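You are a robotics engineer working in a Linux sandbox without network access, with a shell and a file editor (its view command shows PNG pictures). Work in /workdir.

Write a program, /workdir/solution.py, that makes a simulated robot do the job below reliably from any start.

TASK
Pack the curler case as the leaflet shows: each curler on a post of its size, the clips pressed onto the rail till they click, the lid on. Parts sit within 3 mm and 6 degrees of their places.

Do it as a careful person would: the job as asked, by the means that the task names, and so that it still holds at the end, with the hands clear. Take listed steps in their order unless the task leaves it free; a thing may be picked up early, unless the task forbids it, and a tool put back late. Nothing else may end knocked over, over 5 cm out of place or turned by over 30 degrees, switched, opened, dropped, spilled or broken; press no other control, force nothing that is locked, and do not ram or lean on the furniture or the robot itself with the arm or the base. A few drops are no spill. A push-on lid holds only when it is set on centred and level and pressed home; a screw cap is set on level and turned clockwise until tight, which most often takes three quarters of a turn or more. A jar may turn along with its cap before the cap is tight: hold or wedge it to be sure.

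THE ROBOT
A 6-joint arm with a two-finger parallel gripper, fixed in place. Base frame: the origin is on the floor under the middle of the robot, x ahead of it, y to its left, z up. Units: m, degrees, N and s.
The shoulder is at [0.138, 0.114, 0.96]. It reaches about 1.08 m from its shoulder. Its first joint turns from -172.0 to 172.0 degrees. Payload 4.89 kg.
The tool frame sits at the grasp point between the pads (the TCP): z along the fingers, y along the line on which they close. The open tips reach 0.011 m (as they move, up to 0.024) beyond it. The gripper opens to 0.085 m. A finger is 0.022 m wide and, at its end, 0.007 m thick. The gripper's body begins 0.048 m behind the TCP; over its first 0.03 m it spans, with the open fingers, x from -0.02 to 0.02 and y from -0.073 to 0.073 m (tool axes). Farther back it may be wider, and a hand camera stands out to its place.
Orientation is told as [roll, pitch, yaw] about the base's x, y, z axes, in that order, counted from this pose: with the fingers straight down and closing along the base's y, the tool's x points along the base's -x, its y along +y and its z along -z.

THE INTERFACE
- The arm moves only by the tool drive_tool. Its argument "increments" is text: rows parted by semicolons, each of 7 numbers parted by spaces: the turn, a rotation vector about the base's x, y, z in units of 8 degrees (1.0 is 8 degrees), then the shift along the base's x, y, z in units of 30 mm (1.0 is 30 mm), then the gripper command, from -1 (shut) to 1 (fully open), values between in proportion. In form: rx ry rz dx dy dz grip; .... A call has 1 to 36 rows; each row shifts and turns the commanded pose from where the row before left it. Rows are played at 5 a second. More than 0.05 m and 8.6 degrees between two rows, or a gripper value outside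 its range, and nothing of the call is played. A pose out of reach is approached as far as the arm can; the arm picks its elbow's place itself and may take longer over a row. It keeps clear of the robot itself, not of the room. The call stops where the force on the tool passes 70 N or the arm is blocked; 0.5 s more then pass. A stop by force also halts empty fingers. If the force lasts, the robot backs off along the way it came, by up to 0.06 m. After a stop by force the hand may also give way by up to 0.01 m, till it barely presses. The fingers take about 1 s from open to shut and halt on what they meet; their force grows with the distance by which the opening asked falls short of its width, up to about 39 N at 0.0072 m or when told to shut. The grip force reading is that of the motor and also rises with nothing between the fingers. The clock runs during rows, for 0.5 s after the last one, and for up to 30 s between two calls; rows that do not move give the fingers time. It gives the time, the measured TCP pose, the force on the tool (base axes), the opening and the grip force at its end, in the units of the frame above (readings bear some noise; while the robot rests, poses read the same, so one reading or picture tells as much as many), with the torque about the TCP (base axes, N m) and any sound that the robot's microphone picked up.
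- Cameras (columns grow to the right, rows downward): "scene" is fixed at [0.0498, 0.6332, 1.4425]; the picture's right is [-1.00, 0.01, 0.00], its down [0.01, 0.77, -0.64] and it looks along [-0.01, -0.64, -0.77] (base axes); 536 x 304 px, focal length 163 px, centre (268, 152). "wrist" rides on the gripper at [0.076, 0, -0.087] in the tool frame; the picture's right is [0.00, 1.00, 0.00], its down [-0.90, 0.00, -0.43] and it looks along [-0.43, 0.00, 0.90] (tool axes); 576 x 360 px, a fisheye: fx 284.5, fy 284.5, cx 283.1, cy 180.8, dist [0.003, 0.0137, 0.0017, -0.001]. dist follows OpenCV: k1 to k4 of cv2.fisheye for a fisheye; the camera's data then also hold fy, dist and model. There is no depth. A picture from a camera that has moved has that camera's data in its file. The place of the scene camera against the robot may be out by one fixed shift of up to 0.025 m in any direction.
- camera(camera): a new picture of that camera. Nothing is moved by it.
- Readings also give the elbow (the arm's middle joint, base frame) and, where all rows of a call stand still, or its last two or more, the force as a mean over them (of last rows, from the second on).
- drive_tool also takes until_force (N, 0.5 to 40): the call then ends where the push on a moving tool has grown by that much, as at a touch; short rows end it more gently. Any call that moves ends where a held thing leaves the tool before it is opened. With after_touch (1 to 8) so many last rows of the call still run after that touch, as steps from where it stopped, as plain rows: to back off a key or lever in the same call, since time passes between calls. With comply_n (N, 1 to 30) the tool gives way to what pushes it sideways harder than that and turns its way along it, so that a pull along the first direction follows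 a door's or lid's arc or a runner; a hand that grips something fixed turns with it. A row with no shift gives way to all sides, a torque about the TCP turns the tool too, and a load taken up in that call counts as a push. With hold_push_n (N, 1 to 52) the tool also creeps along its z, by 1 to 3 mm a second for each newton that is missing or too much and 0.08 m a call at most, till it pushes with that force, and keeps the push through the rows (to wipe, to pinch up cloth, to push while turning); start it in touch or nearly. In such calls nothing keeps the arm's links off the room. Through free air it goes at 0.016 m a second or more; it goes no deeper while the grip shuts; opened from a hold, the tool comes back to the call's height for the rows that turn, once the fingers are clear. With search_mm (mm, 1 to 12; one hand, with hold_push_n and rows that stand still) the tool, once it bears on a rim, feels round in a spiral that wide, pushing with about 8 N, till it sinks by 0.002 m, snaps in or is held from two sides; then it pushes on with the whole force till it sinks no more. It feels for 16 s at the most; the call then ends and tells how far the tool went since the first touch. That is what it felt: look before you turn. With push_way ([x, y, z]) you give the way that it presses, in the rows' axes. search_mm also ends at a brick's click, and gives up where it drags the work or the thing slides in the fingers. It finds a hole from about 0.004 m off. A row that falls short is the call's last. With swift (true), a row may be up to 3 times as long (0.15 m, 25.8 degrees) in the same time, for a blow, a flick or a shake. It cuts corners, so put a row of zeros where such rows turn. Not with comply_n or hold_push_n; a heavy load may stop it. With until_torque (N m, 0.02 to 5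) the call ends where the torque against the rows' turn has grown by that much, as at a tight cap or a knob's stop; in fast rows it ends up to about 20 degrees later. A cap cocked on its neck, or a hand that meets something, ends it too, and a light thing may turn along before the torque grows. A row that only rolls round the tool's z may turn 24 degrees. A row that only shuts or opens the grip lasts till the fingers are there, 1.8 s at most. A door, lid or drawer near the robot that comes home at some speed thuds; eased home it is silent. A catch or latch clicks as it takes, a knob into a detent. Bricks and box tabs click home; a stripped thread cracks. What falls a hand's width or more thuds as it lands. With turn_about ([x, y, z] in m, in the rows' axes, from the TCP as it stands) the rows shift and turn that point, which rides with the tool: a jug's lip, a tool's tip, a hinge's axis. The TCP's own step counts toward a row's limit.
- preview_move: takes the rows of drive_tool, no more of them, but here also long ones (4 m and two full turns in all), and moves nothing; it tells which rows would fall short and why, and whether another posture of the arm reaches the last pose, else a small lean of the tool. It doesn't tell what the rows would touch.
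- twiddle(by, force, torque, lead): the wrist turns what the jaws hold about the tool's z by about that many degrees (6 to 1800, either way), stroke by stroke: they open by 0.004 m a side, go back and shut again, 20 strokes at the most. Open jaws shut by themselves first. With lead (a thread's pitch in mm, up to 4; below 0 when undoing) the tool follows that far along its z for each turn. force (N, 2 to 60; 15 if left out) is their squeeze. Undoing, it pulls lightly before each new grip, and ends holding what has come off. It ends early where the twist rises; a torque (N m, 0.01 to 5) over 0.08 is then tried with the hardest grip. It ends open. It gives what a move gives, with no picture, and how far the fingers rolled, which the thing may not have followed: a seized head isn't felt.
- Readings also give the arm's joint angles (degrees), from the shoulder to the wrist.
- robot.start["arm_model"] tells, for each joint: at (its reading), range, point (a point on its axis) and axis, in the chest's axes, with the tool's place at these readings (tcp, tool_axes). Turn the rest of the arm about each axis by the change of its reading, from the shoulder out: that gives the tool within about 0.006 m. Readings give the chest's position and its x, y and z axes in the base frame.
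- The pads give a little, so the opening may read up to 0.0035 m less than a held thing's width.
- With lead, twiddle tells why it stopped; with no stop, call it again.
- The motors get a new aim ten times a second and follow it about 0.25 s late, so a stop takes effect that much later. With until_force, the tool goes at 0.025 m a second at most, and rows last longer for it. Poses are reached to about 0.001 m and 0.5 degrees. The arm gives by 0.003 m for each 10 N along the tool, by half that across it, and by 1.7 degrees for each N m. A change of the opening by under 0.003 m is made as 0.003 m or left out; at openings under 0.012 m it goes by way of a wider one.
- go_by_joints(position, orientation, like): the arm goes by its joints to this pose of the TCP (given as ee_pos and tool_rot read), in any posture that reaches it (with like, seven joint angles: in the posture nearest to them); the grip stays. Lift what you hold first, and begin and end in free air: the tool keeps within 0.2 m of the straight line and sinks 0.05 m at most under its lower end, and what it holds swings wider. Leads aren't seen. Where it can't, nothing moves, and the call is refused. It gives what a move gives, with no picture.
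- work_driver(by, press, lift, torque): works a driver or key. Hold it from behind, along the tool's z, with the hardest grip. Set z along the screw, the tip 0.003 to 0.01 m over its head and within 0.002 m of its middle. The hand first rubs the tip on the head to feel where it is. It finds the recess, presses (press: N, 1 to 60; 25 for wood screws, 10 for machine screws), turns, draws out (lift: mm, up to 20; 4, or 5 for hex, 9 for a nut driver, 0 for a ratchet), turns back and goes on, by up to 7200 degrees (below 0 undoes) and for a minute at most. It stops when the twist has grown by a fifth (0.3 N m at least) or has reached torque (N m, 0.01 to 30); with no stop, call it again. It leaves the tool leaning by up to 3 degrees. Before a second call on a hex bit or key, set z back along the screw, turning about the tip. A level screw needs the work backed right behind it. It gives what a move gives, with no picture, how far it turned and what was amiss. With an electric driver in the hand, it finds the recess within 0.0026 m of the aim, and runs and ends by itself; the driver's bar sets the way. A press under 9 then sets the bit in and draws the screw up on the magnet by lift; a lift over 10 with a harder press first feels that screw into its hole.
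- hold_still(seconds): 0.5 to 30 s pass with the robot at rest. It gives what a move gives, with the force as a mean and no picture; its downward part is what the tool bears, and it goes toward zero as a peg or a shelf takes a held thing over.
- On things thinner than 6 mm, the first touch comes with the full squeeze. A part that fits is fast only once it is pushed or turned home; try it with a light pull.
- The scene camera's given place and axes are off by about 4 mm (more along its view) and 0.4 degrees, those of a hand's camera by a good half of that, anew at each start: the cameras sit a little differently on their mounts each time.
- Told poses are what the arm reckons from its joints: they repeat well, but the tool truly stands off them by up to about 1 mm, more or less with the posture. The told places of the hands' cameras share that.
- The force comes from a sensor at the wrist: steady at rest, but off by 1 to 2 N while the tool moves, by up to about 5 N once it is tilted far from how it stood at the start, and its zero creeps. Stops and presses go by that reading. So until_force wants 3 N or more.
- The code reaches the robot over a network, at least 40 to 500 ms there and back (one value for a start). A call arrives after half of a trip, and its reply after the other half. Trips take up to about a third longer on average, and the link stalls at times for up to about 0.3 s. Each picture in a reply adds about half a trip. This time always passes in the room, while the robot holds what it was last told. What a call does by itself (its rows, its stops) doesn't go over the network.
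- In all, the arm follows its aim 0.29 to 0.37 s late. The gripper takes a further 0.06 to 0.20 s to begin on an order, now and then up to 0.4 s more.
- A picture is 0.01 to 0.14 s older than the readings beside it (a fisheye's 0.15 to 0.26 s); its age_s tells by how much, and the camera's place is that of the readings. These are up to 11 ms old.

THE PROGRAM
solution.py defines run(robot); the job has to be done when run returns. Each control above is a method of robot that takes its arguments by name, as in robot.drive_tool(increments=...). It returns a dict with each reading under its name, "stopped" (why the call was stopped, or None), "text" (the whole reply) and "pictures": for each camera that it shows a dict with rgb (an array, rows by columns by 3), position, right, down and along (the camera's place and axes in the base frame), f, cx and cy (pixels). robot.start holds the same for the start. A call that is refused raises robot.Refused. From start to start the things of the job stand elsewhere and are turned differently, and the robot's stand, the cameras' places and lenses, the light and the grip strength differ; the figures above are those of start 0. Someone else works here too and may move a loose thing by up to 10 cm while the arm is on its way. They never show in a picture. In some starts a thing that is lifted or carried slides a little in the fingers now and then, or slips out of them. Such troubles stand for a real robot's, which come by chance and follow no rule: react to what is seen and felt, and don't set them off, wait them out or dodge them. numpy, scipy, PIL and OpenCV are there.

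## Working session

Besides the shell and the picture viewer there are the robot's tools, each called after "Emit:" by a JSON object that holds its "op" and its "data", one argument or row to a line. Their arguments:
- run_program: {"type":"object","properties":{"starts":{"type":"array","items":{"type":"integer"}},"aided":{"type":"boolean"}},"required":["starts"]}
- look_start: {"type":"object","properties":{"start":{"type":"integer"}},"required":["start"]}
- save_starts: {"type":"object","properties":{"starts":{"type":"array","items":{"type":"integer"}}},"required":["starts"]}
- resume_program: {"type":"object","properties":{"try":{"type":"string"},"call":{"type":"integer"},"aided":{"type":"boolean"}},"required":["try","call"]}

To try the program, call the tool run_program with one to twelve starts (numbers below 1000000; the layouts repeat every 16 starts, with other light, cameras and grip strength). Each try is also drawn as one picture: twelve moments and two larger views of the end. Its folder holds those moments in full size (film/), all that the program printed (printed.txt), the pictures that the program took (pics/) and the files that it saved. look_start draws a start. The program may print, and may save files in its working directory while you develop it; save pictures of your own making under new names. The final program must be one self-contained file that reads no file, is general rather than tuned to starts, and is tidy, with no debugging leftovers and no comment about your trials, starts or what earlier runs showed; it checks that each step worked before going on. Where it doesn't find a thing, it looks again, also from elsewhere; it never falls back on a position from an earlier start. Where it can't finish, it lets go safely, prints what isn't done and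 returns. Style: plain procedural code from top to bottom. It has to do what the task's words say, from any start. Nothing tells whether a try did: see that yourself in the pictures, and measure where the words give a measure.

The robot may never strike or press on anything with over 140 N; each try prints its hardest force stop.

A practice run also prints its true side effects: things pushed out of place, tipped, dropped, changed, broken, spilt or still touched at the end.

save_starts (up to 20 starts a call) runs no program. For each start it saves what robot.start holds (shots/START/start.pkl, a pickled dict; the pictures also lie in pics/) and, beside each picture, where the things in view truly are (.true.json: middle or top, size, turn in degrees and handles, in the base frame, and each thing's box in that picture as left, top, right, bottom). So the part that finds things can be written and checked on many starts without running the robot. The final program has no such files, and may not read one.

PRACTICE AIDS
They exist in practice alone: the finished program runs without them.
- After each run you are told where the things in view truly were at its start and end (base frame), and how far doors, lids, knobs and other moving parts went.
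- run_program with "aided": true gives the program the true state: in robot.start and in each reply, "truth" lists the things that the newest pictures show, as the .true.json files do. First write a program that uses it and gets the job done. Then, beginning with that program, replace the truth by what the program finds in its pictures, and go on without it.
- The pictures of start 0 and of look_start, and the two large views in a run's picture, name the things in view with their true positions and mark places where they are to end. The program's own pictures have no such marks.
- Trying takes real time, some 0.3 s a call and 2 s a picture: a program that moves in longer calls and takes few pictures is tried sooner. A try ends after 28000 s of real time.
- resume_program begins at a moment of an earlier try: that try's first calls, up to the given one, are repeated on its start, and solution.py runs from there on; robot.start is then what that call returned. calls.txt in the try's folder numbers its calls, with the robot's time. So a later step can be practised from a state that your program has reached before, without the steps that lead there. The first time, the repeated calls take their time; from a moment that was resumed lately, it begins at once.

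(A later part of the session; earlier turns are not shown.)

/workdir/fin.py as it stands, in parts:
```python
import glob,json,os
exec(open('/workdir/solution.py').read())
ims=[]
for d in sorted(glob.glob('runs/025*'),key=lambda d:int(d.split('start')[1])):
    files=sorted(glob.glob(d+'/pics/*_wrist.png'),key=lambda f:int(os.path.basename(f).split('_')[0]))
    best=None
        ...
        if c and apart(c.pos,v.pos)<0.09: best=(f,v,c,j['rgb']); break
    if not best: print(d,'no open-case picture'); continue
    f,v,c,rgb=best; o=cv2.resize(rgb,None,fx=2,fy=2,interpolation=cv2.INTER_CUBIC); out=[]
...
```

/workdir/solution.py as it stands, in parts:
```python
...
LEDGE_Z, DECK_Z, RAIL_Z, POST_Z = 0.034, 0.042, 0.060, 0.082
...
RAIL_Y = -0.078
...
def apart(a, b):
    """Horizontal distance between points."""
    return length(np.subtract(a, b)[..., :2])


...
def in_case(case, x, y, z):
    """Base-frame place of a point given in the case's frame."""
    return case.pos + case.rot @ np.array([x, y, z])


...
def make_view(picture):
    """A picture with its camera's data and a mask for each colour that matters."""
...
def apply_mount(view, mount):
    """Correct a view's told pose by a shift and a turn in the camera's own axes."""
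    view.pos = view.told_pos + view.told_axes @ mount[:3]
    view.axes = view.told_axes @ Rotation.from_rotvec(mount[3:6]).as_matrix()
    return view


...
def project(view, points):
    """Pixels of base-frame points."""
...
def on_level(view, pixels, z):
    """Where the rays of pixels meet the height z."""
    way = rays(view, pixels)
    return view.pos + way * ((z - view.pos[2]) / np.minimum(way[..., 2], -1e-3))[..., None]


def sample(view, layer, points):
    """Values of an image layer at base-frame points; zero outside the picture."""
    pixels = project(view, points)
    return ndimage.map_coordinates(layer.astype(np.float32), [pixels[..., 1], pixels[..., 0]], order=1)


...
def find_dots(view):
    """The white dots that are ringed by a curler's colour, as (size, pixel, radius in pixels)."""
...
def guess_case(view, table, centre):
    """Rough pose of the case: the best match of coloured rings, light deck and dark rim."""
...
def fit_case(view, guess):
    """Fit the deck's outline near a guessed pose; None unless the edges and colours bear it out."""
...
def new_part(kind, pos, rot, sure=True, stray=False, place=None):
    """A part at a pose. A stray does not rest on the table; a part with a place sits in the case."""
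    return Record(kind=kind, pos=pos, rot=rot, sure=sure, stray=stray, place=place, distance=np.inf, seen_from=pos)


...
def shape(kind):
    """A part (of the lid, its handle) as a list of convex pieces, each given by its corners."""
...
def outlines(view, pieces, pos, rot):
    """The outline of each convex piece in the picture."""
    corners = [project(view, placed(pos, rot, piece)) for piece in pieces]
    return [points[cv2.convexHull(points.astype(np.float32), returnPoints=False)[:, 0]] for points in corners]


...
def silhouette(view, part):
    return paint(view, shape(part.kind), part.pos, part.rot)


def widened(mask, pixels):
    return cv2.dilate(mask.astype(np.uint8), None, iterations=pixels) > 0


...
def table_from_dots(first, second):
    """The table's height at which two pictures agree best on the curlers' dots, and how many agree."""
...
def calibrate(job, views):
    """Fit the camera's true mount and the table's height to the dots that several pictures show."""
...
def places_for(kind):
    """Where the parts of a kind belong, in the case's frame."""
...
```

```bash
cd /workdir && sed -n 895,1108p solution.py
```

```text
    settle(job)
    return went and length(job.aim[0] - pos) < 0.005 and angle_between(job.aim[1], rot) < 3


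# ---------------------------------------------------------------- looking

def look(job):
    """A picture from the hand's camera, with its true pose and its blind spots."""
    picture = job.robot.camera(camera="wrist")["pictures"]["wrist"]
    pos, rot = tool_pose(job)
    view = apply_mount(make_view(dict(picture, position=pos + rot @ CAMERA_PLACE)), job.mount)
    balls = hand_balls(job.reply["finger_gap"])
    view.blind = blind_spots(view, placed(pos, rot, balls[:, :3]), balls[:, 3])
    if job.held:
        view.blind |= widened(paint(view, shape(job.held.kind), pos + rot @ job.held.pos, rot @ job.held.rot), 10)
    return view


def look_from(job, cameras, rots, extra=0):
    """Take a picture from the least awkward of these camera places; None if none can be reached."""
    pos = cameras - rots @ CAMERA_PLACE
    opening = job.opening if job.held else FULL_OPENING
    cost = pose_cost(job, pos, rots, opening, least=0.02, lowest=SAFE_HEIGHT) + extra
    best = cost.argmin()
    return look(job) if cost[best] < np.inf and travel(job, pos[best], rots[best], opening) else None


def look_at(job, point, distance, yaws=ALL_YAWS, leans=(-30, -15, 0, 15), unlike=()):
    """A picture of a point, from farther off if need be, and from other places than the views given."""
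    rots, farther = pairs(hand(*pairs(yaws, leans)), np.array([0, 0.1]))
    cameras = point - (distance + farther[:, None]) * (rots @ CAMERA_AIM)
    repeats = sum(length(cameras - view.pos) < 0.11 for view in unlike)
    return look_from(job, cameras, rots, 30 * farther + 2 * repeats)


# ---------------------------------------------------------------- survey

def table_from_dots(first, second):
    """The table's height at which two pictures agree best on the curlers' dots, and how many agree."""
    heights = USUAL_TABLE + np.arange(-0.15, 0.15, 0.002)
    twins = [(a, b) for size, a, _ in find_dots(first) for other, b, _ in find_dots(second) if size == other]
    if not twins:
        return USUAL_TABLE, 0
    pixels = np.array(twins)
    gaps = [apart(on_level(first, pixels[:, 0], z), on_level(second, pixels[:, 1], z)) for z in heights + CURLER_HEIGHT]
    agree = np.exp(-(np.array(gaps) / 0.012) ** 2).sum(axis=1)
    return heights[agree.argmax()], agree.max()


def calibrate(job, views):
    """Fit the camera's true mount and the table's height to the dots that several pictures show."""
    sights = [(index, size, pixel) for index, view in enumerate(views) for size, pixel, _ in find_dots(view)]
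    index, sizes, pixels = map(np.array, zip(*sights))
    for tolerance in (0.018, 0.006):
        places = np.array([on_level(views[i], pixel, job.table + CURLER_HEIGHT) for i, pixel in zip(index, pixels)])
        same = (apart(places[:, None], places) < tolerance) & (sizes[:, None] == sizes)
        used = np.flatnonzero(same.sum(axis=1) >= 3)
        leaders, dot = np.unique(same[used].argmax(axis=1), return_inverse=True)
        if len(leaders) < 4:
            raise RuntimeError("too few curlers were seen to calibrate the camera")

        def misses(v):
            points = np.column_stack([v[7:].reshape(-1, 2), np.full(len(leaders), v[6] + CURLER_HEIGHT)])[dot]
            errors = [project(apply_mount(view, v[:6]), points[index[used] == i]) - pixels[used[index[used] == i]]
                      for i, view in enumerate(views)]
            return np.append(np.concatenate(errors), v[:6] * 30)

        fit = least_squares(misses, np.concatenate([job.mount, [job.table], places[leaders, :2].ravel()]),
                            loss="cauchy", f_scale=0.5, x_scale=0.001)
        job.mount, job.table = fit.x[:6], fit.x[6]
        for view in views:
            apply_mount(view, job.mount)
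    return np.column_stack([fit.x[7:].reshape(-1, 2), np.full(len(leaders), job.table)])


def likely_places(job):
    """Where to look for the curlers: where the scene camera shows their colours, then all round."""
    scene = make_view(job.robot.start["pictures"]["scene"])
    pixels = np.argwhere(scene.masks["large"] | scene.masks["medium"])[:, ::-1]
    places = on_level(scene, pixels, USUAL_TABLE + CURLER_HEIGHT)
    places = places[np.abs(apart(places, job.arm.shoulder) - 0.62) < 0.33]
    ahead = bearing(job.aim[0] - job.arm.shoulder)
    bearings = [wrap(ahead + change) for change in (0, 40, -40, 80, -80)]
    around = [at_height(job.arm.shoulder + 0.55 * heading(way), USUAL_TABLE + CURLER_HEIGHT)
              for way in bearings if abs(way) < 120]
    return ([np.median(places, axis=0)] if len(places) > 30 else []) + around


def find_curlers(job):
    """Find the curlers from high up, then calibrate on them from several sides; gives the pictures."""
    for aim in likely_places(job):
        job.ground = list(aim + 0.15 * heading(ALL_YAWS))
        ahead = bearing(aim - job.arm.shoulder)
        views = [look_at(job, aim, 0.4, [ahead + change], (0, -10, -20)) for change in (40, -40)]
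        if all(views):
            job.table, agreeing = table_from_dots(*views)
            if agreeing > 3:
                break
        job.table = USUAL_TABLE
    else:
        raise RuntimeError("no curlers were found")
    tops = [on_level(views[1], pixel, job.table + CURLER_HEIGHT) for _, pixel, _ in find_dots(views[1])]
    middle = np.median(tops, axis=0)
    aim = middle - 0.04 * heading(ahead)
    for change, lean, distance in ((-90, 0, 0.22), (-30, 30, 0.26), (0, -20, 0.24), (60, 10, 0.3), (100, 0, 0.22)):
        views.append(look_at(job, aim, distance, ahead + change + np.array([-15, 0, 15]), (lean, lean - 10)))
    views = [view for view in views if view]
    job.ground = list(calibrate(job, views))
    return views


def view_case(job, guess, attempt=0):
    """A picture from over the case; later attempts are made from other places."""
    across = bearing(guess.rot[:, 1])
    yaws, leans = pairs(across + np.array([0, 180]) + (0, 20, -20)[attempt % 3], (10, 0, -8))
    cameras = guess.pos + UP * (DECK_Z + 0.27 + 0.02 * attempt) - heading(yaws) * (0.06 - 0.002 * leans)[:, None]
    return look_from(job, cameras, hand(yaws, leans))


def locate_case(job, guess):
    """Measure the case from straight above, wherever it now stands; gives the picture or None."""
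    for attempt in range(4):
        view = view_case(job, guess, attempt)
        if not view:
            view = look_at(job, guess.pos, 0.45)
        case = view and (fit_case(view, guess) or fit_case(view, guess_case(view, job.table, guess.pos)))
        if case and apart(case.pos, guess.pos) < 0.03 and angle_between(case.rot, guess.rot) < 30:
            job.case = case
            job.ground += list(placed(case.pos, case.rot, slab(CASE_HALF[0], (-CASE_HALF[1], 0), (CASE_HALF[1], 0))))
            for part in job.seated:
                part.pos, part.rot = in_case(case, *part.place), case.rot
            return view
        if case:
            guess = case
            job.ground += list(placed(case.pos, case.rot, slab(0.12, (-0.09, 0), (0.09, 0))))
    return None


def look_for_parts(job, views, point, distance, leans=(-30, -15, 0, 15)):
    """Add a picture from a new place to the views, and note the parts in it."""
    view = look_at(job, point, distance, leans=leans, unlike=views)
    if view:
        note_parts(job, view)
        note_table(job, view)
        views.append(view)


def examine(job, kind, spot):
    """Look at a place closely from three sides and note the part there, however it lies; gives the views."""
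    views = []
    for _ in range(3):
        look_for_parts(job, views, spot, 0.3, (10, -20))
        if not missing(job, kind):
            return views
    spot = likeliest_spot(job, views, kind)
    stray = spot is not None and fit_stray(job, views, kind, spot)
    if stray:
        job.parts.append(stray)
        job.ground.append(stray.pos)
    return views


def search(job, kind):
    """Look from more and more places until all parts of a kind are accounted for."""
    stops = [(0, 0), (0, -0.3), (0, 0.3), (0.1, -0.45), (0.1, 0.45), (0.15, 0), (-0.15, 0), (-0.25, -0.35),
             (-0.25, 0.35), (0, -0.6), (0, 0.6)]
    tour = [job.case.pos + front * inward(job) + aside * job.case.rot[:, 0] for front, aside in stops]
    views, visited, examined = [], [], []
    for _ in range(24):
        if not missing(job, kind):
            job.parts = [part for part in job.parts if part.sure or part.kind != kind]
            return
        doubtful = [part.pos for part in job.parts if part.kind == kind and not part.sure
                    and sum(apart(part.pos, spot) < 0.03 for spot in visited) < 2]
        spot = likeliest_spot(job, views, kind, examined) if views and not doubtful else None
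        if doubtful:
            visited.append(doubtful[0])
            look_for_parts(job, views, doubtful[0], 0.3)
        elif spot is not None:
            examined.append(spot)
            views += examine(job, kind, spot)
        elif tour:
            look_for_parts(job, views, tour.pop(0), 0.42)


def survey(job):
    """Calibrate, then find the case and everything that goes into it."""
    views = find_curlers(job)
    middle = np.mean(job.ground, axis=0)
    ahead = bearing(middle - job.arm.shoulder)
    for attempt in range(5):
        if attempt:
            aside = (0.3 if attempt % 2 else -0.3) * heading(ahead + 90) - 0.1 * (attempt // 3) * heading(ahead)
            views = [look_at(job, middle + aside, 0.45) or views[0]] + views
        guess = max((guess_case(view, job.table, middle) for view in views[:3]), key=lambda case: case.score)
        if guess.score < 14:
            continue
        job.ground += list(placed(guess.pos, guess.rot, slab(0.12, (-0.09, 0), (0.09, 0))))
        view = locate_case(job, guess)
        if view:
            break
    else:
        raise RuntimeError("the case was not found")
    for view in views + [view]:
        note_parts(job, view)
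        note_table(job, view)
    for kind in NEEDED:
        search(job, kind)


# ---------------------------------------------------------------- taking and putting down
# A part is taken to "pack" it, to "tip" it a quarter turn, to "move" it to a better place on the
# table, or (the lid) to "draw" it within reach.
```

```bash
cd /workdir && sed -n 1315,1553p solution.py; head -30 runs/025_start20005/calls.txt | cut -c1-160
```

```text
    raise RuntimeError(f"no {NAMES[kind]} was found within reach")


# ---------------------------------------------------------------- packing

def places_for(kind):
    """Where the parts of a kind belong, in the case's frame."""
    if kind in SIZES:
        return [(x, POST_Y[kind], DECK_Z + CURLER_HEIGHT / 2) for x in POST_X]
    if kind == "clip":
        return [(x, RAIL_Y, DECK_Z + HALF_SIZE["clip"][2]) for x in SLOT_X]
    return [(0, 0, LEDGE_Z + LID_HEIGHT + HALF_SIZE["lid"][2])]


def free_places(job, kind):
    return [place for place in places_for(kind) if place not in [part.place for part in job.seated]]


def in_place(job, kind, place):
    return new_part(kind, in_case(job.case, *place), job.case.rot, place=place)


def shows_seated(view, part, expected):
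    """Whether a picture shows a curler or clip at its place; as expected if the place is hidden."""
    drawn = silhouette(view, part)
    if not drawn.any() or view.blind[drawn].mean() > 0.1:
        return expected
    if part.kind == "clip":
        return view.masks["clip"][drawn].mean() > 0.25
    top = part.pos + UP * CURLER_HEIGHT / 2
    coloured = sample(view, view.masks[part.kind], top + 0.009 * heading(ALL_YAWS)).mean() > 0.7
    return coloured and (expected or shows_dot(view, top))


def check_case(job):
    """Measure the case anew, see which parts sit in it, and note the loose ones round it."""
    view = locate_case(job, job.case)
    if not view:
        raise RuntimeError("the case is no longer in sight")
    filled_places = [part.place for part in job.seated]
    parts = [in_place(job, size, place) for size in SIZES for place in places_for(size)]
    parts += [part for part in job.seated if part.kind == "clip"]
    job.seated = [part for part in parts if shows_seated(view, part, part.place in filled_places)]
    note_parts(job, view)


def case_unmoved(job, view):
    """Whether a picture shows the deck's edges, or the curlers under the lid, where they last were.

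    A doubt that a new measurement of the case has not borne out is not raised twice.
    """
    if job.held.kind == "lid":
        shown = sum(shows_dot(view, part.pos + UP * CURLER_HEIGHT / 2) for part in job.seated) >= 2
    else:
        _, _, offsets = deck_edge_offsets(view, job.case, 0.004)
        shown = np.sum(np.abs(offsets) < 0.002) > max(10, 0.6 * len(offsets))
    cleared = job.doubted and apart(job.doubted.pos, job.case.pos) < 0.002
    job.doubted = None if shown or cleared else job.case
    return not job.doubted


def packing_pose(job, place):
    """The least awkward tool pose that brings the held part to a place in the case, or None."""
    held = job.held
    yaws = ALL_YAWS if held.kind in SIZES else np.array([0, 180])
    rots = job.case.rot @ turn("z", yaws + bearing(held.rot[1]) - 90) @ held.rot.T
    pos = in_case(job.case, *place) - rots @ held.pos
    cost = pose_cost(job, pos, rots, held.width + 0.005, least=-0.003)
    return (pos[cost.argmin()], rots[cost.argmin()]) if cost.min() < np.inf else None


def bring_over(job, place, height):
    """Carry the held part to this height over its place; gives the tool's pose for the place, or None."""
    for _ in range(3):
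        pose = packing_pose(job, place)
        if not pose or not travel(job, pose[0] + height * UP, pose[1]) or not holding(job):
            return None
        if case_unmoved(job, look(job)):
            drive(job, [(pose[0] + height * UP, pose[1])] * 2)
            return pose
        if job.held.kind == "lid":
            break
        check_case(job)
    return None


def slide_home(job, pose):
    """Lower the held part to its place, a little harder where it catches; gives how high it stopped."""
    if not pose:
        return np.inf
    for force in (5, 8, 12):
        met = feel_down(job, pose[0] - 0.003 * UP, force)
        if not met or job.clicked or not holding(job) or job.aim[0][2] < pose[0][2] + 0.004:
            break
    settle(job)
    return job.aim[0][2] - pose[0][2] if holding(job) else np.inf


def seat_curler(job, place):
    """Lower the held curler over its post until it stands on the deck."""
    if slide_home(job, bring_over(job, place, SAFE_HEIGHT + SLIDE_ROOM - DECK_Z)) < LONGEST_SLIDE:
        job.seated.append(in_place(job, job.held.kind, place))
        let_go(job, 0.007)
    else:
        set_down(job, job.held.lean)


def press_home(job, most):
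    """Press down in small steps until a click, the given force or a slip, then take the load off."""
    rest, start = job.reply["ft_force"][2], job.reply["ee_pos"][2]
    for _ in range(10):
        if job.clicked or job.reply["ft_force"][2] - rest > most or job.reply["ee_pos"][2] < start - 0.005:
            break
        drive(job, [(job.aim[0] - 0.004 * UP, job.aim[1])] * 2)
    drive(job, [(at_height(job.aim[0], job.reply["ee_pos"][2]), job.aim[1])])


def press_with_tips(job, part, yaws, most):
    """Press on a part at its place with the shut finger tips; gives how much too high it then stands."""
    pos = part.pos + UP * (HALF_SIZE[part.kind][2] + tip_reach(0))
    rots = job.case.rot @ hand(np.array(yaws))
    rot = rots[pose_cost(job, np.tile(pos, (len(rots), 1)), rots, 0, but=part).argmin()]
    if not travel(job, pos + 0.02 * UP, rot, 0) or not feel_down(job, pos - 0.005 * UP):
        return np.inf
    if job.aim[0][2] < pos[2] + 0.006:
        press_home(job, most)
    return job.reply["ee_pos"][2] - pos[2]


def seat_clip(job, place):
    """Set the held clip on the rail and press it till it clicks, with the finger tips if the grip is too weak."""
    height = slide_home(job, bring_over(job, place, RAIL_Z - DECK_Z + SLIDE_ROOM + 0.012))
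    if holding(job) and (job.clicked or height < 0.007):
        press_home(job, 40)
        let_go(job, 0.007)
    else:
        set_down(job, job.held.lean)
    clip = in_place(job, "clip", place)
    job.seated.append(clip)
    if not job.clicked:
        view = locate_case(job, job.case)
        too_high = press_with_tips(job, clip, (90, 270), 55) if view and shows_seated(view, clip, False) else np.inf
        if not job.clicked and too_high > 0.0005:
            forget(job, clip)


def lid_is_home(job, lid):
    """Whether the lid is seen over the middle of the case and is felt to be right down."""
    views = []
    for _ in range(2):
        view = look_at(job, lid.pos, 0.28, leans=(15, 0), unlike=views)
        for fit in fit_parts(view, "lid", job.table + LEDGE_Z, view.blind) if view else []:
            if apart(fit.pos, lid.pos) < 0.006 and abs(fit.rot[:, 0] @ lid.rot[:, 1]) < 0.06:
                return press_with_tips(job, lid, (0, 90, 180, 270), 35) < 0.002
        views += filter(None, [view])
    return False


def seat_lid(job, place):
    """Carry the lid round by the robot's side, lower it over the case and press it home."""
    (pos, rot), front, pose = job.aim, inward(job), packing_pose(job, place)
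    way = front + 0.5 * heading(bearing(job.arm.shoulder - pos))
    before = max((job.case.pos - pos) @ front + 0.04, 0.02) / (way @ front)
    height = SAFE_HEIGHT + SLIDE_ROOM + 0.005 - LEDGE_Z
    detour = [(pos + before * way + 0.015 * UP, rot), (pose[0] + 0.05 * front + height * UP, pose[1])] if pose else []
    for waypoint in detour:
        if holding(job):
            travel(job, *waypoint)
    lid = in_place(job, "lid", place)
    if holding(job) and slide_home(job, bring_over(job, place, height)) < LONGEST_SLIDE:
        let_go(job, 0.016)
        job.parts.append(new_part("lid", lid.pos + LONGEST_SLIDE * UP, lid.rot, sure=False))
    else:
        set_down(job, job.held.lean)
    loose = job.parts.pop()
    job.seated.append(lid)
    if not (apart(loose.pos, lid.pos) < 0.03 and lid_is_home(job, lid)):
        forget(job, lid)
        job.parts.append(loose)


def do_step(job, planned):
    """Take a part and do with it what the grasp is for; a grasp that fails is shunned from then on."""
    part, grasp = planned.part, approach(job, planned)
    if not grasp or not take(job, grasp):
        job.failed.append(planned)
    elif grasp.purpose == "pack":
        job.clicked = False
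        seat = seat_curler if part.kind in SIZES else seat_clip if part.kind == "clip" else seat_lid
        seat(job, max(free_places(job, part.kind), key=lambda place: apart(in_case(job.case, *place), job.aim[0])))
    elif grasp.purpose == "draw":
        draw_nearer(job, part)
    else:
        set_down(job, grasp.lean - 90 * np.sign(grasp.lean) * (grasp.purpose == "tip"))


def lid_covers_case(job):
    return any(part.kind == "lid" and over_case(job, part.pos, 0.09) for part in job.parts + job.seated)


def pack(job):
    """Fill the places in the leaflet's order, step by step, checking the case after each step at it."""
    for _ in range(MOST_STEPS):
        kinds = [kind for kind in NEEDED if free_places(job, kind)]
        if not kinds:
            return
        search(job, kinds[0])
        grasp = plan_step(job, kinds[0])
        at_case = grasp.purpose == "pack" or grasp.part.stray or grasp.part.place
        do_step(job, grasp)
        if grasp.part.kind == "lid":
            search(job, "lid")
        if at_case and not lid_covers_case(job):
            check_case(job)
    raise RuntimeError("too many steps failed")


def withdraw(job):
    """Let go of anything still held and lift the hand clear."""
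    if job.held:
        feel_down(job, at_height(job.aim[0], job.table), 4)
        let_go(job, 0.012)
    pos, rot = job.aim
    drive(job, [(at_height(pos, max(pos[2], job.table + 0.28)), rot)], step=0.03)


def run(robot):
    job = Record(robot=robot, reply=robot.start, arm=measure_arm(robot.start), opening=FULL_OPENING, held=None,
                 mount=np.zeros(6), table=USUAL_TABLE, case=None, parts=[], seated=[], ground=[], failed=[],
                 votes=0, outline=None, leaflet=None, clicked=False, doubted=None)
    job.aim = tool_pose(job)
    try:
        survey(job)
        pack(job)
        print("The case is packed and its lid is on.")
    except Exception as trouble:
        left = [f"{len(free_places(job, kind))} x {NAMES[kind]}" for kind in NEEDED if free_places(job, kind)]
        print(f"Not finished: {trouble}. Not in place: {', '.join(left)}.")
    withdraw(job)
1 2.2 s drive_tool
2 3.6 s drive_tool
3 3.8 s camera
4 7.1 s drive_tool
5 8.4 s drive_tool
6 8.7 s camera
7 11.3 s drive_tool
8 12.6 s drive_tool
9 12.9 s camera
10 15.0 s drive_tool
11 16.3 s drive_tool
12 16.6 s camera
13 19.0 s drive_tool
14 20.3 s drive_tool
15 20.6 s camera
16 23.5 s drive_tool
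17 24.8 s drive_tool
18 25.0 s camera
19 27.3 s drive_tool
20 28.6 s drive_tool
21 28.9 s camera
22 33.3 s drive_tool
23 35.6 s drive_tool
24 35.8 s camera
25 42.7 s drive_tool
26 44.0 s drive_tool
27 44.3 s camera
28 47.7 s drive_tool
29 49.0 s drive_tool
30 49.3 s camera
```

```bash
cd /workdir && cat > fin2.py <<'EOF'
import glob,json,os
exec(open('/workdir/solution.py').read())
def load(f):
    j=json.load(open(f[:-3]+'json')); j['rgb']=cv2.imread(f)[:,:,::-1].copy(); return make_view(j), j['rgb']
ims=[]; allr=[]
for d in sorted(glob.glob('runs/025*'),key=lambda d:int(d.split('start')[1])):
    files=sorted(glob.glob(d+'/pics/*_wrist.png'),key=lambda f:int(os.path.basename(f).split('_')[0]))
    views=[load(f)[0] for f in files[1:8]]
    job=Record(mount=np.zeros(6),table=table_from_dots(*views[:2])[0])
    calibrate(job,views)
    best=None
    for f in files[::-1][:14]:
        v,rgb=load(f); apply_mount(v,job.mount)
        if len(find_dots(v))<11: continue
        g=guess_case(v,job.table,on_level(v,v.middle,job.table+0.04)); c=fit_case(v,g)
        if c and apart(c.pos,v.pos)<0.09: best=(f,v,c,rgb); break
    if not best: print(d,'no open-case picture'); continue
    f,v,c,rgb=best; o=cv2.resize(rgb,None,fx=2,fy=2,interpolation=cv2.INTER_CUBIC); out=[]
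    for place in places_for('clip'):
        p=new_part('clip',in_case(c,*place),c.rot); s=silhouette(v,p); m=v.masks['clip']&widened(s,6)
        xs=lambda m: np.percentile(((on_level(v,np.argwhere(m)[:,::-1],job.table+0.065)-c.pos)@c.rot)[:,:2],[3,97],axis=0).mean(axis=0)
        out.append((xs(m)-xs(s))*1000)
        ol=cv2.convexHull(np.concatenate(outlines(v,shape('clip'),p.pos,p.rot)).astype(np.float32))[:,0]
        cv2.polylines(o,[np.round(((ol+.5)*2-.5)*16).astype(np.int32)],True,(0,255,0),1,cv2.LINE_AA,4)
    out=np.array(out); allr.append(out)
    print(d[14:].ljust(7),'table %.4f'%job.table,'along',out[:,0].round(1),'across',out[:,1].round(1))
    px=project(v,np.array([in_case(c,x,RAIL_Y,0.06) for x in(-.13,.13)]))*2; m=px.mean(axis=0); a=np.degrees(np.arctan2(*(px[1]-px[0])[::-1]))
    M=cv2.getRotationMatrix2D(tuple(m),a,1); M[:,2]+=np.array([320,55])-m; o=cv2.warpAffine(o,M,(640,110)); cv2.putText(o,d.split('start')[1],(2,14),0,.5,(255,255,0),1); ims.append(o)
allr=np.concatenate(allr); print('clips',len(allr),'worst offset mm',np.hypot(*allr.T).max().round(2))
if len(ims)%2: ims.append(ims[0]*0)
cv2.imwrite('v/final_clips_cal.png',np.vstack([np.hstack(ims[i:i+2]) for i in range(0,len(ims),2)])[:,:,::-1])
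EOF
python3 fin2.py; for d in runs/025*; do cmp -s $d/solution.py solution.py && echo "$d same: $(grep -h -m1 -E 'packed|Not finished' $d/printed.txt)"; done
```

```text
20005   table 0.7397 along [-0.5 -1.  -0.5  0.3  0.9  0.9] across [-0.7 -0.6 -0.7 -0.7 -1.1 -0.6]
30016   table 0.7400 along [ 1.9 -1.4 -0.3 -0.4  1.5 -0.6] across [0.3 0.4 0.8 0.5 0.3 0. ]
40001   table 0.7401 along [ 1.5 -1.6 -0.4  0.4  1.1  0.6] across [-0.7 -0.3 -0.4 -0.5 -0.6 -0.6]
50002   table 0.7402 along [-0.1 -1.3 -0.1  0.3  1.2 -1.7] across [-0.2  0.1  0.2  0.6  0.1 -0.2]
60003   table 0.7400 along [ 2.8 -1.7 -0.8  0.3  1.   1.4] across [0.5 0.6 0.4 0.4 0.3 0.1]
70022   table 0.7396 along [-1.2 -1.3  0.3  0.4  1.7 -3.1] across [0.8 0.8 1.  1.  0.6 0.3]
80008   table 0.7395 along [ 2.4 -1.6 -0.1  0.4  1.2  1.5] across [-0.4 -0.1 -0.2 -0.8 -0.2 -0.5]
90009   table 0.7401 along [ 1.5 -1.7 -0.1 -0.   1.  -2.8] across [ 0.   0.1  0.2  0.3  0.  -0.2]
100010  table 0.7400 along [ 2.2 -1.7 -0.5  0.4  1.7 -3.1] across [-0.5 -0.3 -0.5 -0.2 -0.4 -0.8]
110011  table 0.7397 along [ 2.6 -2.4 -0.4 -0.   1.   0.2] across [-0.1 -0.1 -0.4 -0.4 -0.3 -0.3]
120013  table 0.7388 along [ 3.1 -1.5 -0.8  0.1  0.1  1. ] across [0.3 0.6 0.8 0.  0.3 0.2]
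130015  table 0.7400 along [ 2.1 -1.6 -0.3  0.5  1.5 -2.7] across [-0.2 -0.1 -0.1 -0.3 -0.4 -0.6]
clips 72 worst offset mm 3.18
runs/025_start100010 same: The case is packed and its lid is on.
runs/025_start110011 same: The case is packed and its lid is on.
runs/025_start120013 same: The case is packed and its lid is on.
runs/025_start130015 same: The case is packed and its lid is on.
runs/025_start20005 same: The case is packed and its lid is on.
runs/025_start30016 same: The case is packed and its lid is on.
runs/025_start40001 same: The case is packed and its lid is on.
runs/025_start50002 same: The case is packed and its lid is on.
runs/025_start60003 same: The case is packed and its lid is on.
runs/025_start70022 same: The case is packed and its lid is on.
runs/025_start80008 same: The case is packed and its lid is on.
runs/025_start90009 same: The case is packed and its lid is on.
```

View /workdir/v/final_clips_cal.png

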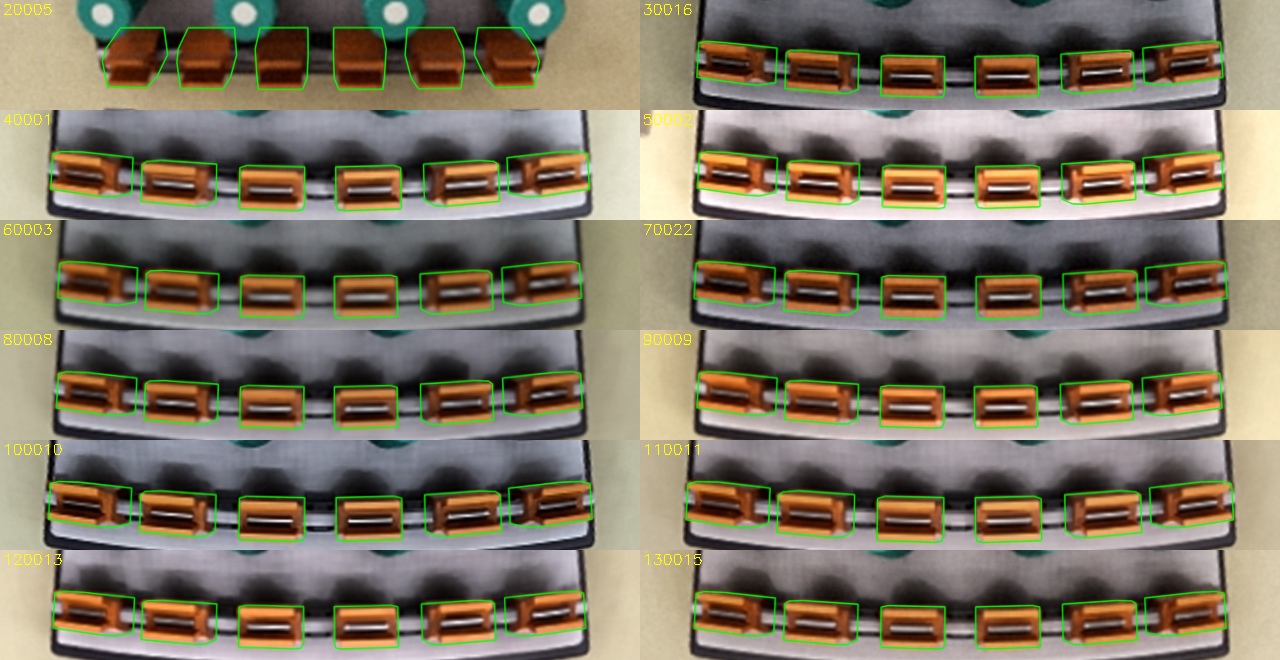

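```bash
cd /workdir && python3 - <<'EOF'
s=open('fin2.py').read()
s=s.replace("    for place in places_for('clip'):\n",
"    sils=[silhouette(v,new_part('clip',in_case(c,*pl),c.rot)) for pl in places_for('clip')]\n"
"    owner=np.argmin([ndimage.distance_transform_edt(~q) for q in sils],axis=0)\n"
"    for k,place in enumerate(places_for('clip')):\n")
s=s.replace("m=v.masks['clip']&widened(s,6)","m=v.masks['clip']&widened(s,6)&(owner==k)")
open('fin3.py','w').write(s)
EOF
python3 fin3.py; md5sum solution.py
```

```text
20005   table 0.7397 along [-1.1 -1.  -0.5  0.3  0.9  1.5] across [-0.6 -0.6 -0.7 -0.7 -1.1 -0.6]
30016   table 0.7400 along [-1.9 -1.4 -0.3 -0.4  1.4  1.4] across [0.3 0.4 0.8 0.5 0.3 0. ]
40001   table 0.7401 along [-3.  -1.6 -0.4  0.4  1.1  2.2] across [-0.7 -0.3 -0.4 -0.5 -0.6 -0.6]
50002   table 0.7402 along [-1.4 -1.1 -0.1  0.3  1.   1.3] across [-0.2  0.1  0.2  0.6  0.  -0.2]
60003   table 0.7400 along [-3.1 -1.7 -0.8  0.3  1.   1.9] across [0.6 0.6 0.4 0.4 0.3 0.1]
70022   table 0.7396 along [-2.2 -1.3  0.3  0.4  1.7  2.5] across [0.8 0.8 1.  1.  0.6 0.3]
80008   table 0.7395 along [-2.7 -1.6 -0.1  0.4  1.2  2. ] across [-0.4 -0.1 -0.2 -0.8 -0.2 -0.5]
90009   table 0.7401 along [-2.2 -1.7 -0.1 -0.   0.8  1.1] across [ 0.   0.1  0.2  0.3  0.  -0.3]
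100010  table 0.7400 along [-2.6 -1.7 -0.5  0.4  1.7  2.7] across [-0.6 -0.3 -0.5 -0.2 -0.4 -0.9]
110011  table 0.7397 along [-2.  -2.2 -0.4 -0.   0.9  1.1] across [-0.1 -0.1 -0.4 -0.4 -0.3 -0.3]
120013  table 0.7388 along [-2.2 -1.5 -0.8  0.1  0.1  1.3] across [0.3 0.6 0.8 0.  0.3 0.2]
130015  table 0.7400 along [-2.5 -1.6 -0.3  0.5  1.4  2.3] across [-0.2 -0.1 -0.1 -0.3 -0.4 -0.7]
clips 72 worst offset mm 3.13
0ae4e3f1e5d2a198b90ef2d1a1f3f499  solution.py
```

```bash
cd /workdir && sed -n 516,546p solution.py && python3 - <<'EOF'
s=open('fin3.py').read()
a=s.index("    sils=["); b=s.index("    out=np.array(out)")
s=s[:a]+'''    img=v.image; orange=np.clip(img[...,0]-img[...,2],0,None)/(img.sum(axis=2)+0.05)
    cam=(v.pos-c.pos)@c.rot
    for place in places_for('clip'):
        side=np.sign(place[0]-cam[0]); t=np.arange(-0.007,0.00701,0.0001); e=[]
        for y in (-0.007,0.007):
            pts=np.array([in_case(c,place[0]+side*(0.013+u),RAIL_Y+y,DECK_Z+0.037) for u in t])
            prof=sample(v,np.clip(img[...,0]-img[...,2],0,None),pts)
            g=-ndimage.gaussian_filter1d(prof,4,order=1); w=np.maximum(g-0.7*g.max(),0); e.append(side*(w@t)/w.sum()*1000)
        out.append(e)
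'''+s[b:]
s=s.replace("'along',out[:,0].round(1),'across',out[:,1].round(1)","'outer top edge, jaw A',out[:,0].round(1),'jaw B',out[:,1].round(1)")
s=s.replace("np.hypot(*allr.T).max().round(2)","np.abs(allr).max().round(2), 'median',np.median(np.abs(allr)).round(2)").replace('final_clips_cal','final_clips_tmp')
open('fin4.py','w').write(s)
EOF
python3 fin4.py
```

```text
@cache
def shape(kind):
    """A part (of the lid, its handle) as a list of convex pieces, each given by its corners."""
    x, y, z = HALF_SIZE[kind]
    if kind in SIZES:
        return [drum(x, -z, z)]
    if kind == "lid":
        return [np.concatenate([block(a, -b, b, -c, c) for a, b, c in HALF_SIZE[kind] - 0.0016 * (1 - np.eye(3))])]
    jaws = [block(x, side * 0.0033, side * y, -z, 0.006) for side in (-1, 1)]
    wings = [slab(0.011, (0, 0.003), (side * 0.006, 0.003), (side * 0.0076, z), (side * 0.005, z)) for side in (-1, 1)]
    return jaws + wings + [block(x, -y, y, 0, 0.006)]


def bulk(kind):
    """Points that mark out the room that a part takes."""
    if kind != "lid":
        return np.concatenate(shape(kind))
    ticks = [np.linspace(-half, half, 11) for half in LID_HALF] + [-HALF_SIZE[kind][2] - np.linspace(0, LID_HEIGHT, 4)]
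    return np.stack(np.meshgrid(*ticks), axis=-1).reshape(-1, 3)


def rests(kind):
    """The ways a part can rest on a level top, as (rotation, height of its middle)."""
    x, y, z = HALF_SIZE[kind]
    if kind == "lid":
        return [(np.eye(3), LID_HEIGHT + z)]
    if kind in SIZES:
        return [(np.eye(3), z), (turn("x", 90), y)]
    return [(np.eye(3), z), (turn("x", 90), y), (turn("y", 90), x), (turn("x", 180), z)]


20005   table 0.7397 outer top edge, jaw A [ 2.1  2.2  2.  -2.4 -1.8 -2.1] jaw B [ 3.4  2.8  1.5 -1.6 -2.3 -2.6]
30016   table 0.7400 outer top edge, jaw A [ 2.7  2.5  2.1 -2.2 -2.4 -2.9] jaw B [ 2.7  2.2  1.8 -1.9 -2.3 -2.9]
40001   table 0.7401 outer top edge, jaw A [ 1.7  1.9  2.  -2.1 -2.  -2.2] jaw B [ 1.9  1.7  1.5 -1.5 -1.7 -2.2]
50002   table 0.7402 outer top edge, jaw A [ 1.9  2.   1.8 -2.2 -2.1 -2.4] jaw B [ 2.2  1.7  1.3 -1.5 -1.9 -2.4]
60003   table 0.7400 outer top edge, jaw A [ 1.7  1.8  1.9 -2.6 -2.5 -2.7] jaw B [ 2.   1.7  1.3 -1.4 -2.1 -2.8]
70022   table 0.7396 outer top edge, jaw A [ 2.3  2.3  2.5 -2.3 -2.  -2.8] jaw B [ 2.5  2.2  1.9 -1.4 -1.9 -2.8]
80008   table 0.7395 outer top edge, jaw A [ 2.   2.   1.8 -2.2 -2.4 -2.3] jaw B [ 1.8  1.6  1.5 -1.6 -1.9 -2.4]
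90009   table 0.7401 outer top edge, jaw A [ 2.1  2.3  1.7 -2.5 -2.5 -2.6] jaw B [ 2.2  1.8  1.5 -1.8 -2.2 -2.9]
100010  table 0.7400 outer top edge, jaw A [ 1.7  1.6  1.7 -2.  -2.  -2.4] jaw B [ 1.7  1.5  1.5 -1.9 -1.9 -2.2]
110011  table 0.7397 outer top edge, jaw A [ 1.7  2.   1.8 -2.3 -2.4 -2.4] jaw B [ 2.   1.4  1.3 -1.8 -2.2 -2.6]
120013  table 0.7388 outer top edge, jaw A [ 2.1  1.8  1.6 -2.4 -2.6 -2.9] jaw B [ 2.2  1.6  1.3 -1.9 -2.5 -2.9]
130015  table 0.7400 outer top edge, jaw A [ 1.9  2.   2.2 -1.9 -2.  -2.3] jaw B [ 2.1  1.6  1.6 -1.6 -1.8 -2.3]
clips 72 worst offset mm 3.4 median 2.04
```

```bash
cd /workdir && sed -i 's/side\*(0.013+u)/side*(0.011+u)/; s/for y in (-0.007,0.007)/for y in (-0.0063,0.0063)/' fin4.py && python3 fin4.py; md5sum solution.py
```

```text
20005   table 0.7397 outer top edge, jaw A [ 0.3  0.3  0.1 -0.4  0.1 -0.2] jaw B [ 1.8  1.  -0.5  0.4 -0.4 -0.4]
30016   table 0.7400 outer top edge, jaw A [ 0.5  0.4  0.1 -0.1 -0.5 -1. ] jaw B [ 0.7  0.3 -0.1  0.2 -0.4 -0.9]
40001   table 0.7401 outer top edge, jaw A [-0.2 -0.   0.  -0.1  0.  -0.2] jaw B [-0.1 -0.3 -0.5  0.6  0.2 -0.1]
50002   table 0.7402 outer top edge, jaw A [-0.   0.  -0.2 -0.1 -0.2 -0.5] jaw B [ 0.2 -0.2 -0.8  0.6  0.  -0.4]
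60003   table 0.7400 outer top edge, jaw A [-0.2 -0.2 -0.1 -0.5 -0.5 -0.7] jaw B [ 0.  -0.2 -0.6  0.6 -0.2 -0.8]
70022   table 0.7396 outer top edge, jaw A [ 0.3  0.4  0.6 -0.2 -0.1 -0.5] jaw B [ 0.6  0.3 -0.1  0.6 -0.2 -1.1]
80008   table 0.7395 outer top edge, jaw A [-0.1  0.1 -0.2 -0.1 -0.4 -0.2] jaw B [-0.1 -0.3 -0.5  0.5  0.1 -0.5]
90009   table 0.7401 outer top edge, jaw A [ 0.2  0.3 -0.2 -0.5 -0.5 -0.7] jaw B [ 0.2 -0.1 -0.6  0.3 -0.3 -1. ]
100010  table 0.7400 outer top edge, jaw A [-0.4 -0.4 -0.3 -0.  -0.1 -0.3] jaw B [-0.3 -0.5 -0.6  0.2  0.1 -0.1]
110011  table 0.7397 outer top edge, jaw A [-0.2  0.  -0.2 -0.3 -0.4 -0.5] jaw B [ 0.  -0.5 -0.7  0.3 -0.3 -0.7]
120013  table 0.7388 outer top edge, jaw A [ 0.1 -0.1 -0.4 -0.4 -0.6 -0.9] jaw B [ 0.3 -0.3 -0.7  0.2 -0.7 -0.9]
130015  table 0.7400 outer top edge, jaw A [-0.   0.1  0.1  0.1 -0.1 -0.4] jaw B [ 0.1 -0.3 -0.5  0.4  0.1 -0.3]
clips 72 worst offset mm 1.82 median 0.29
0ae4e3f1e5d2a198b90ef2d1a1f3f499  solution.py
```

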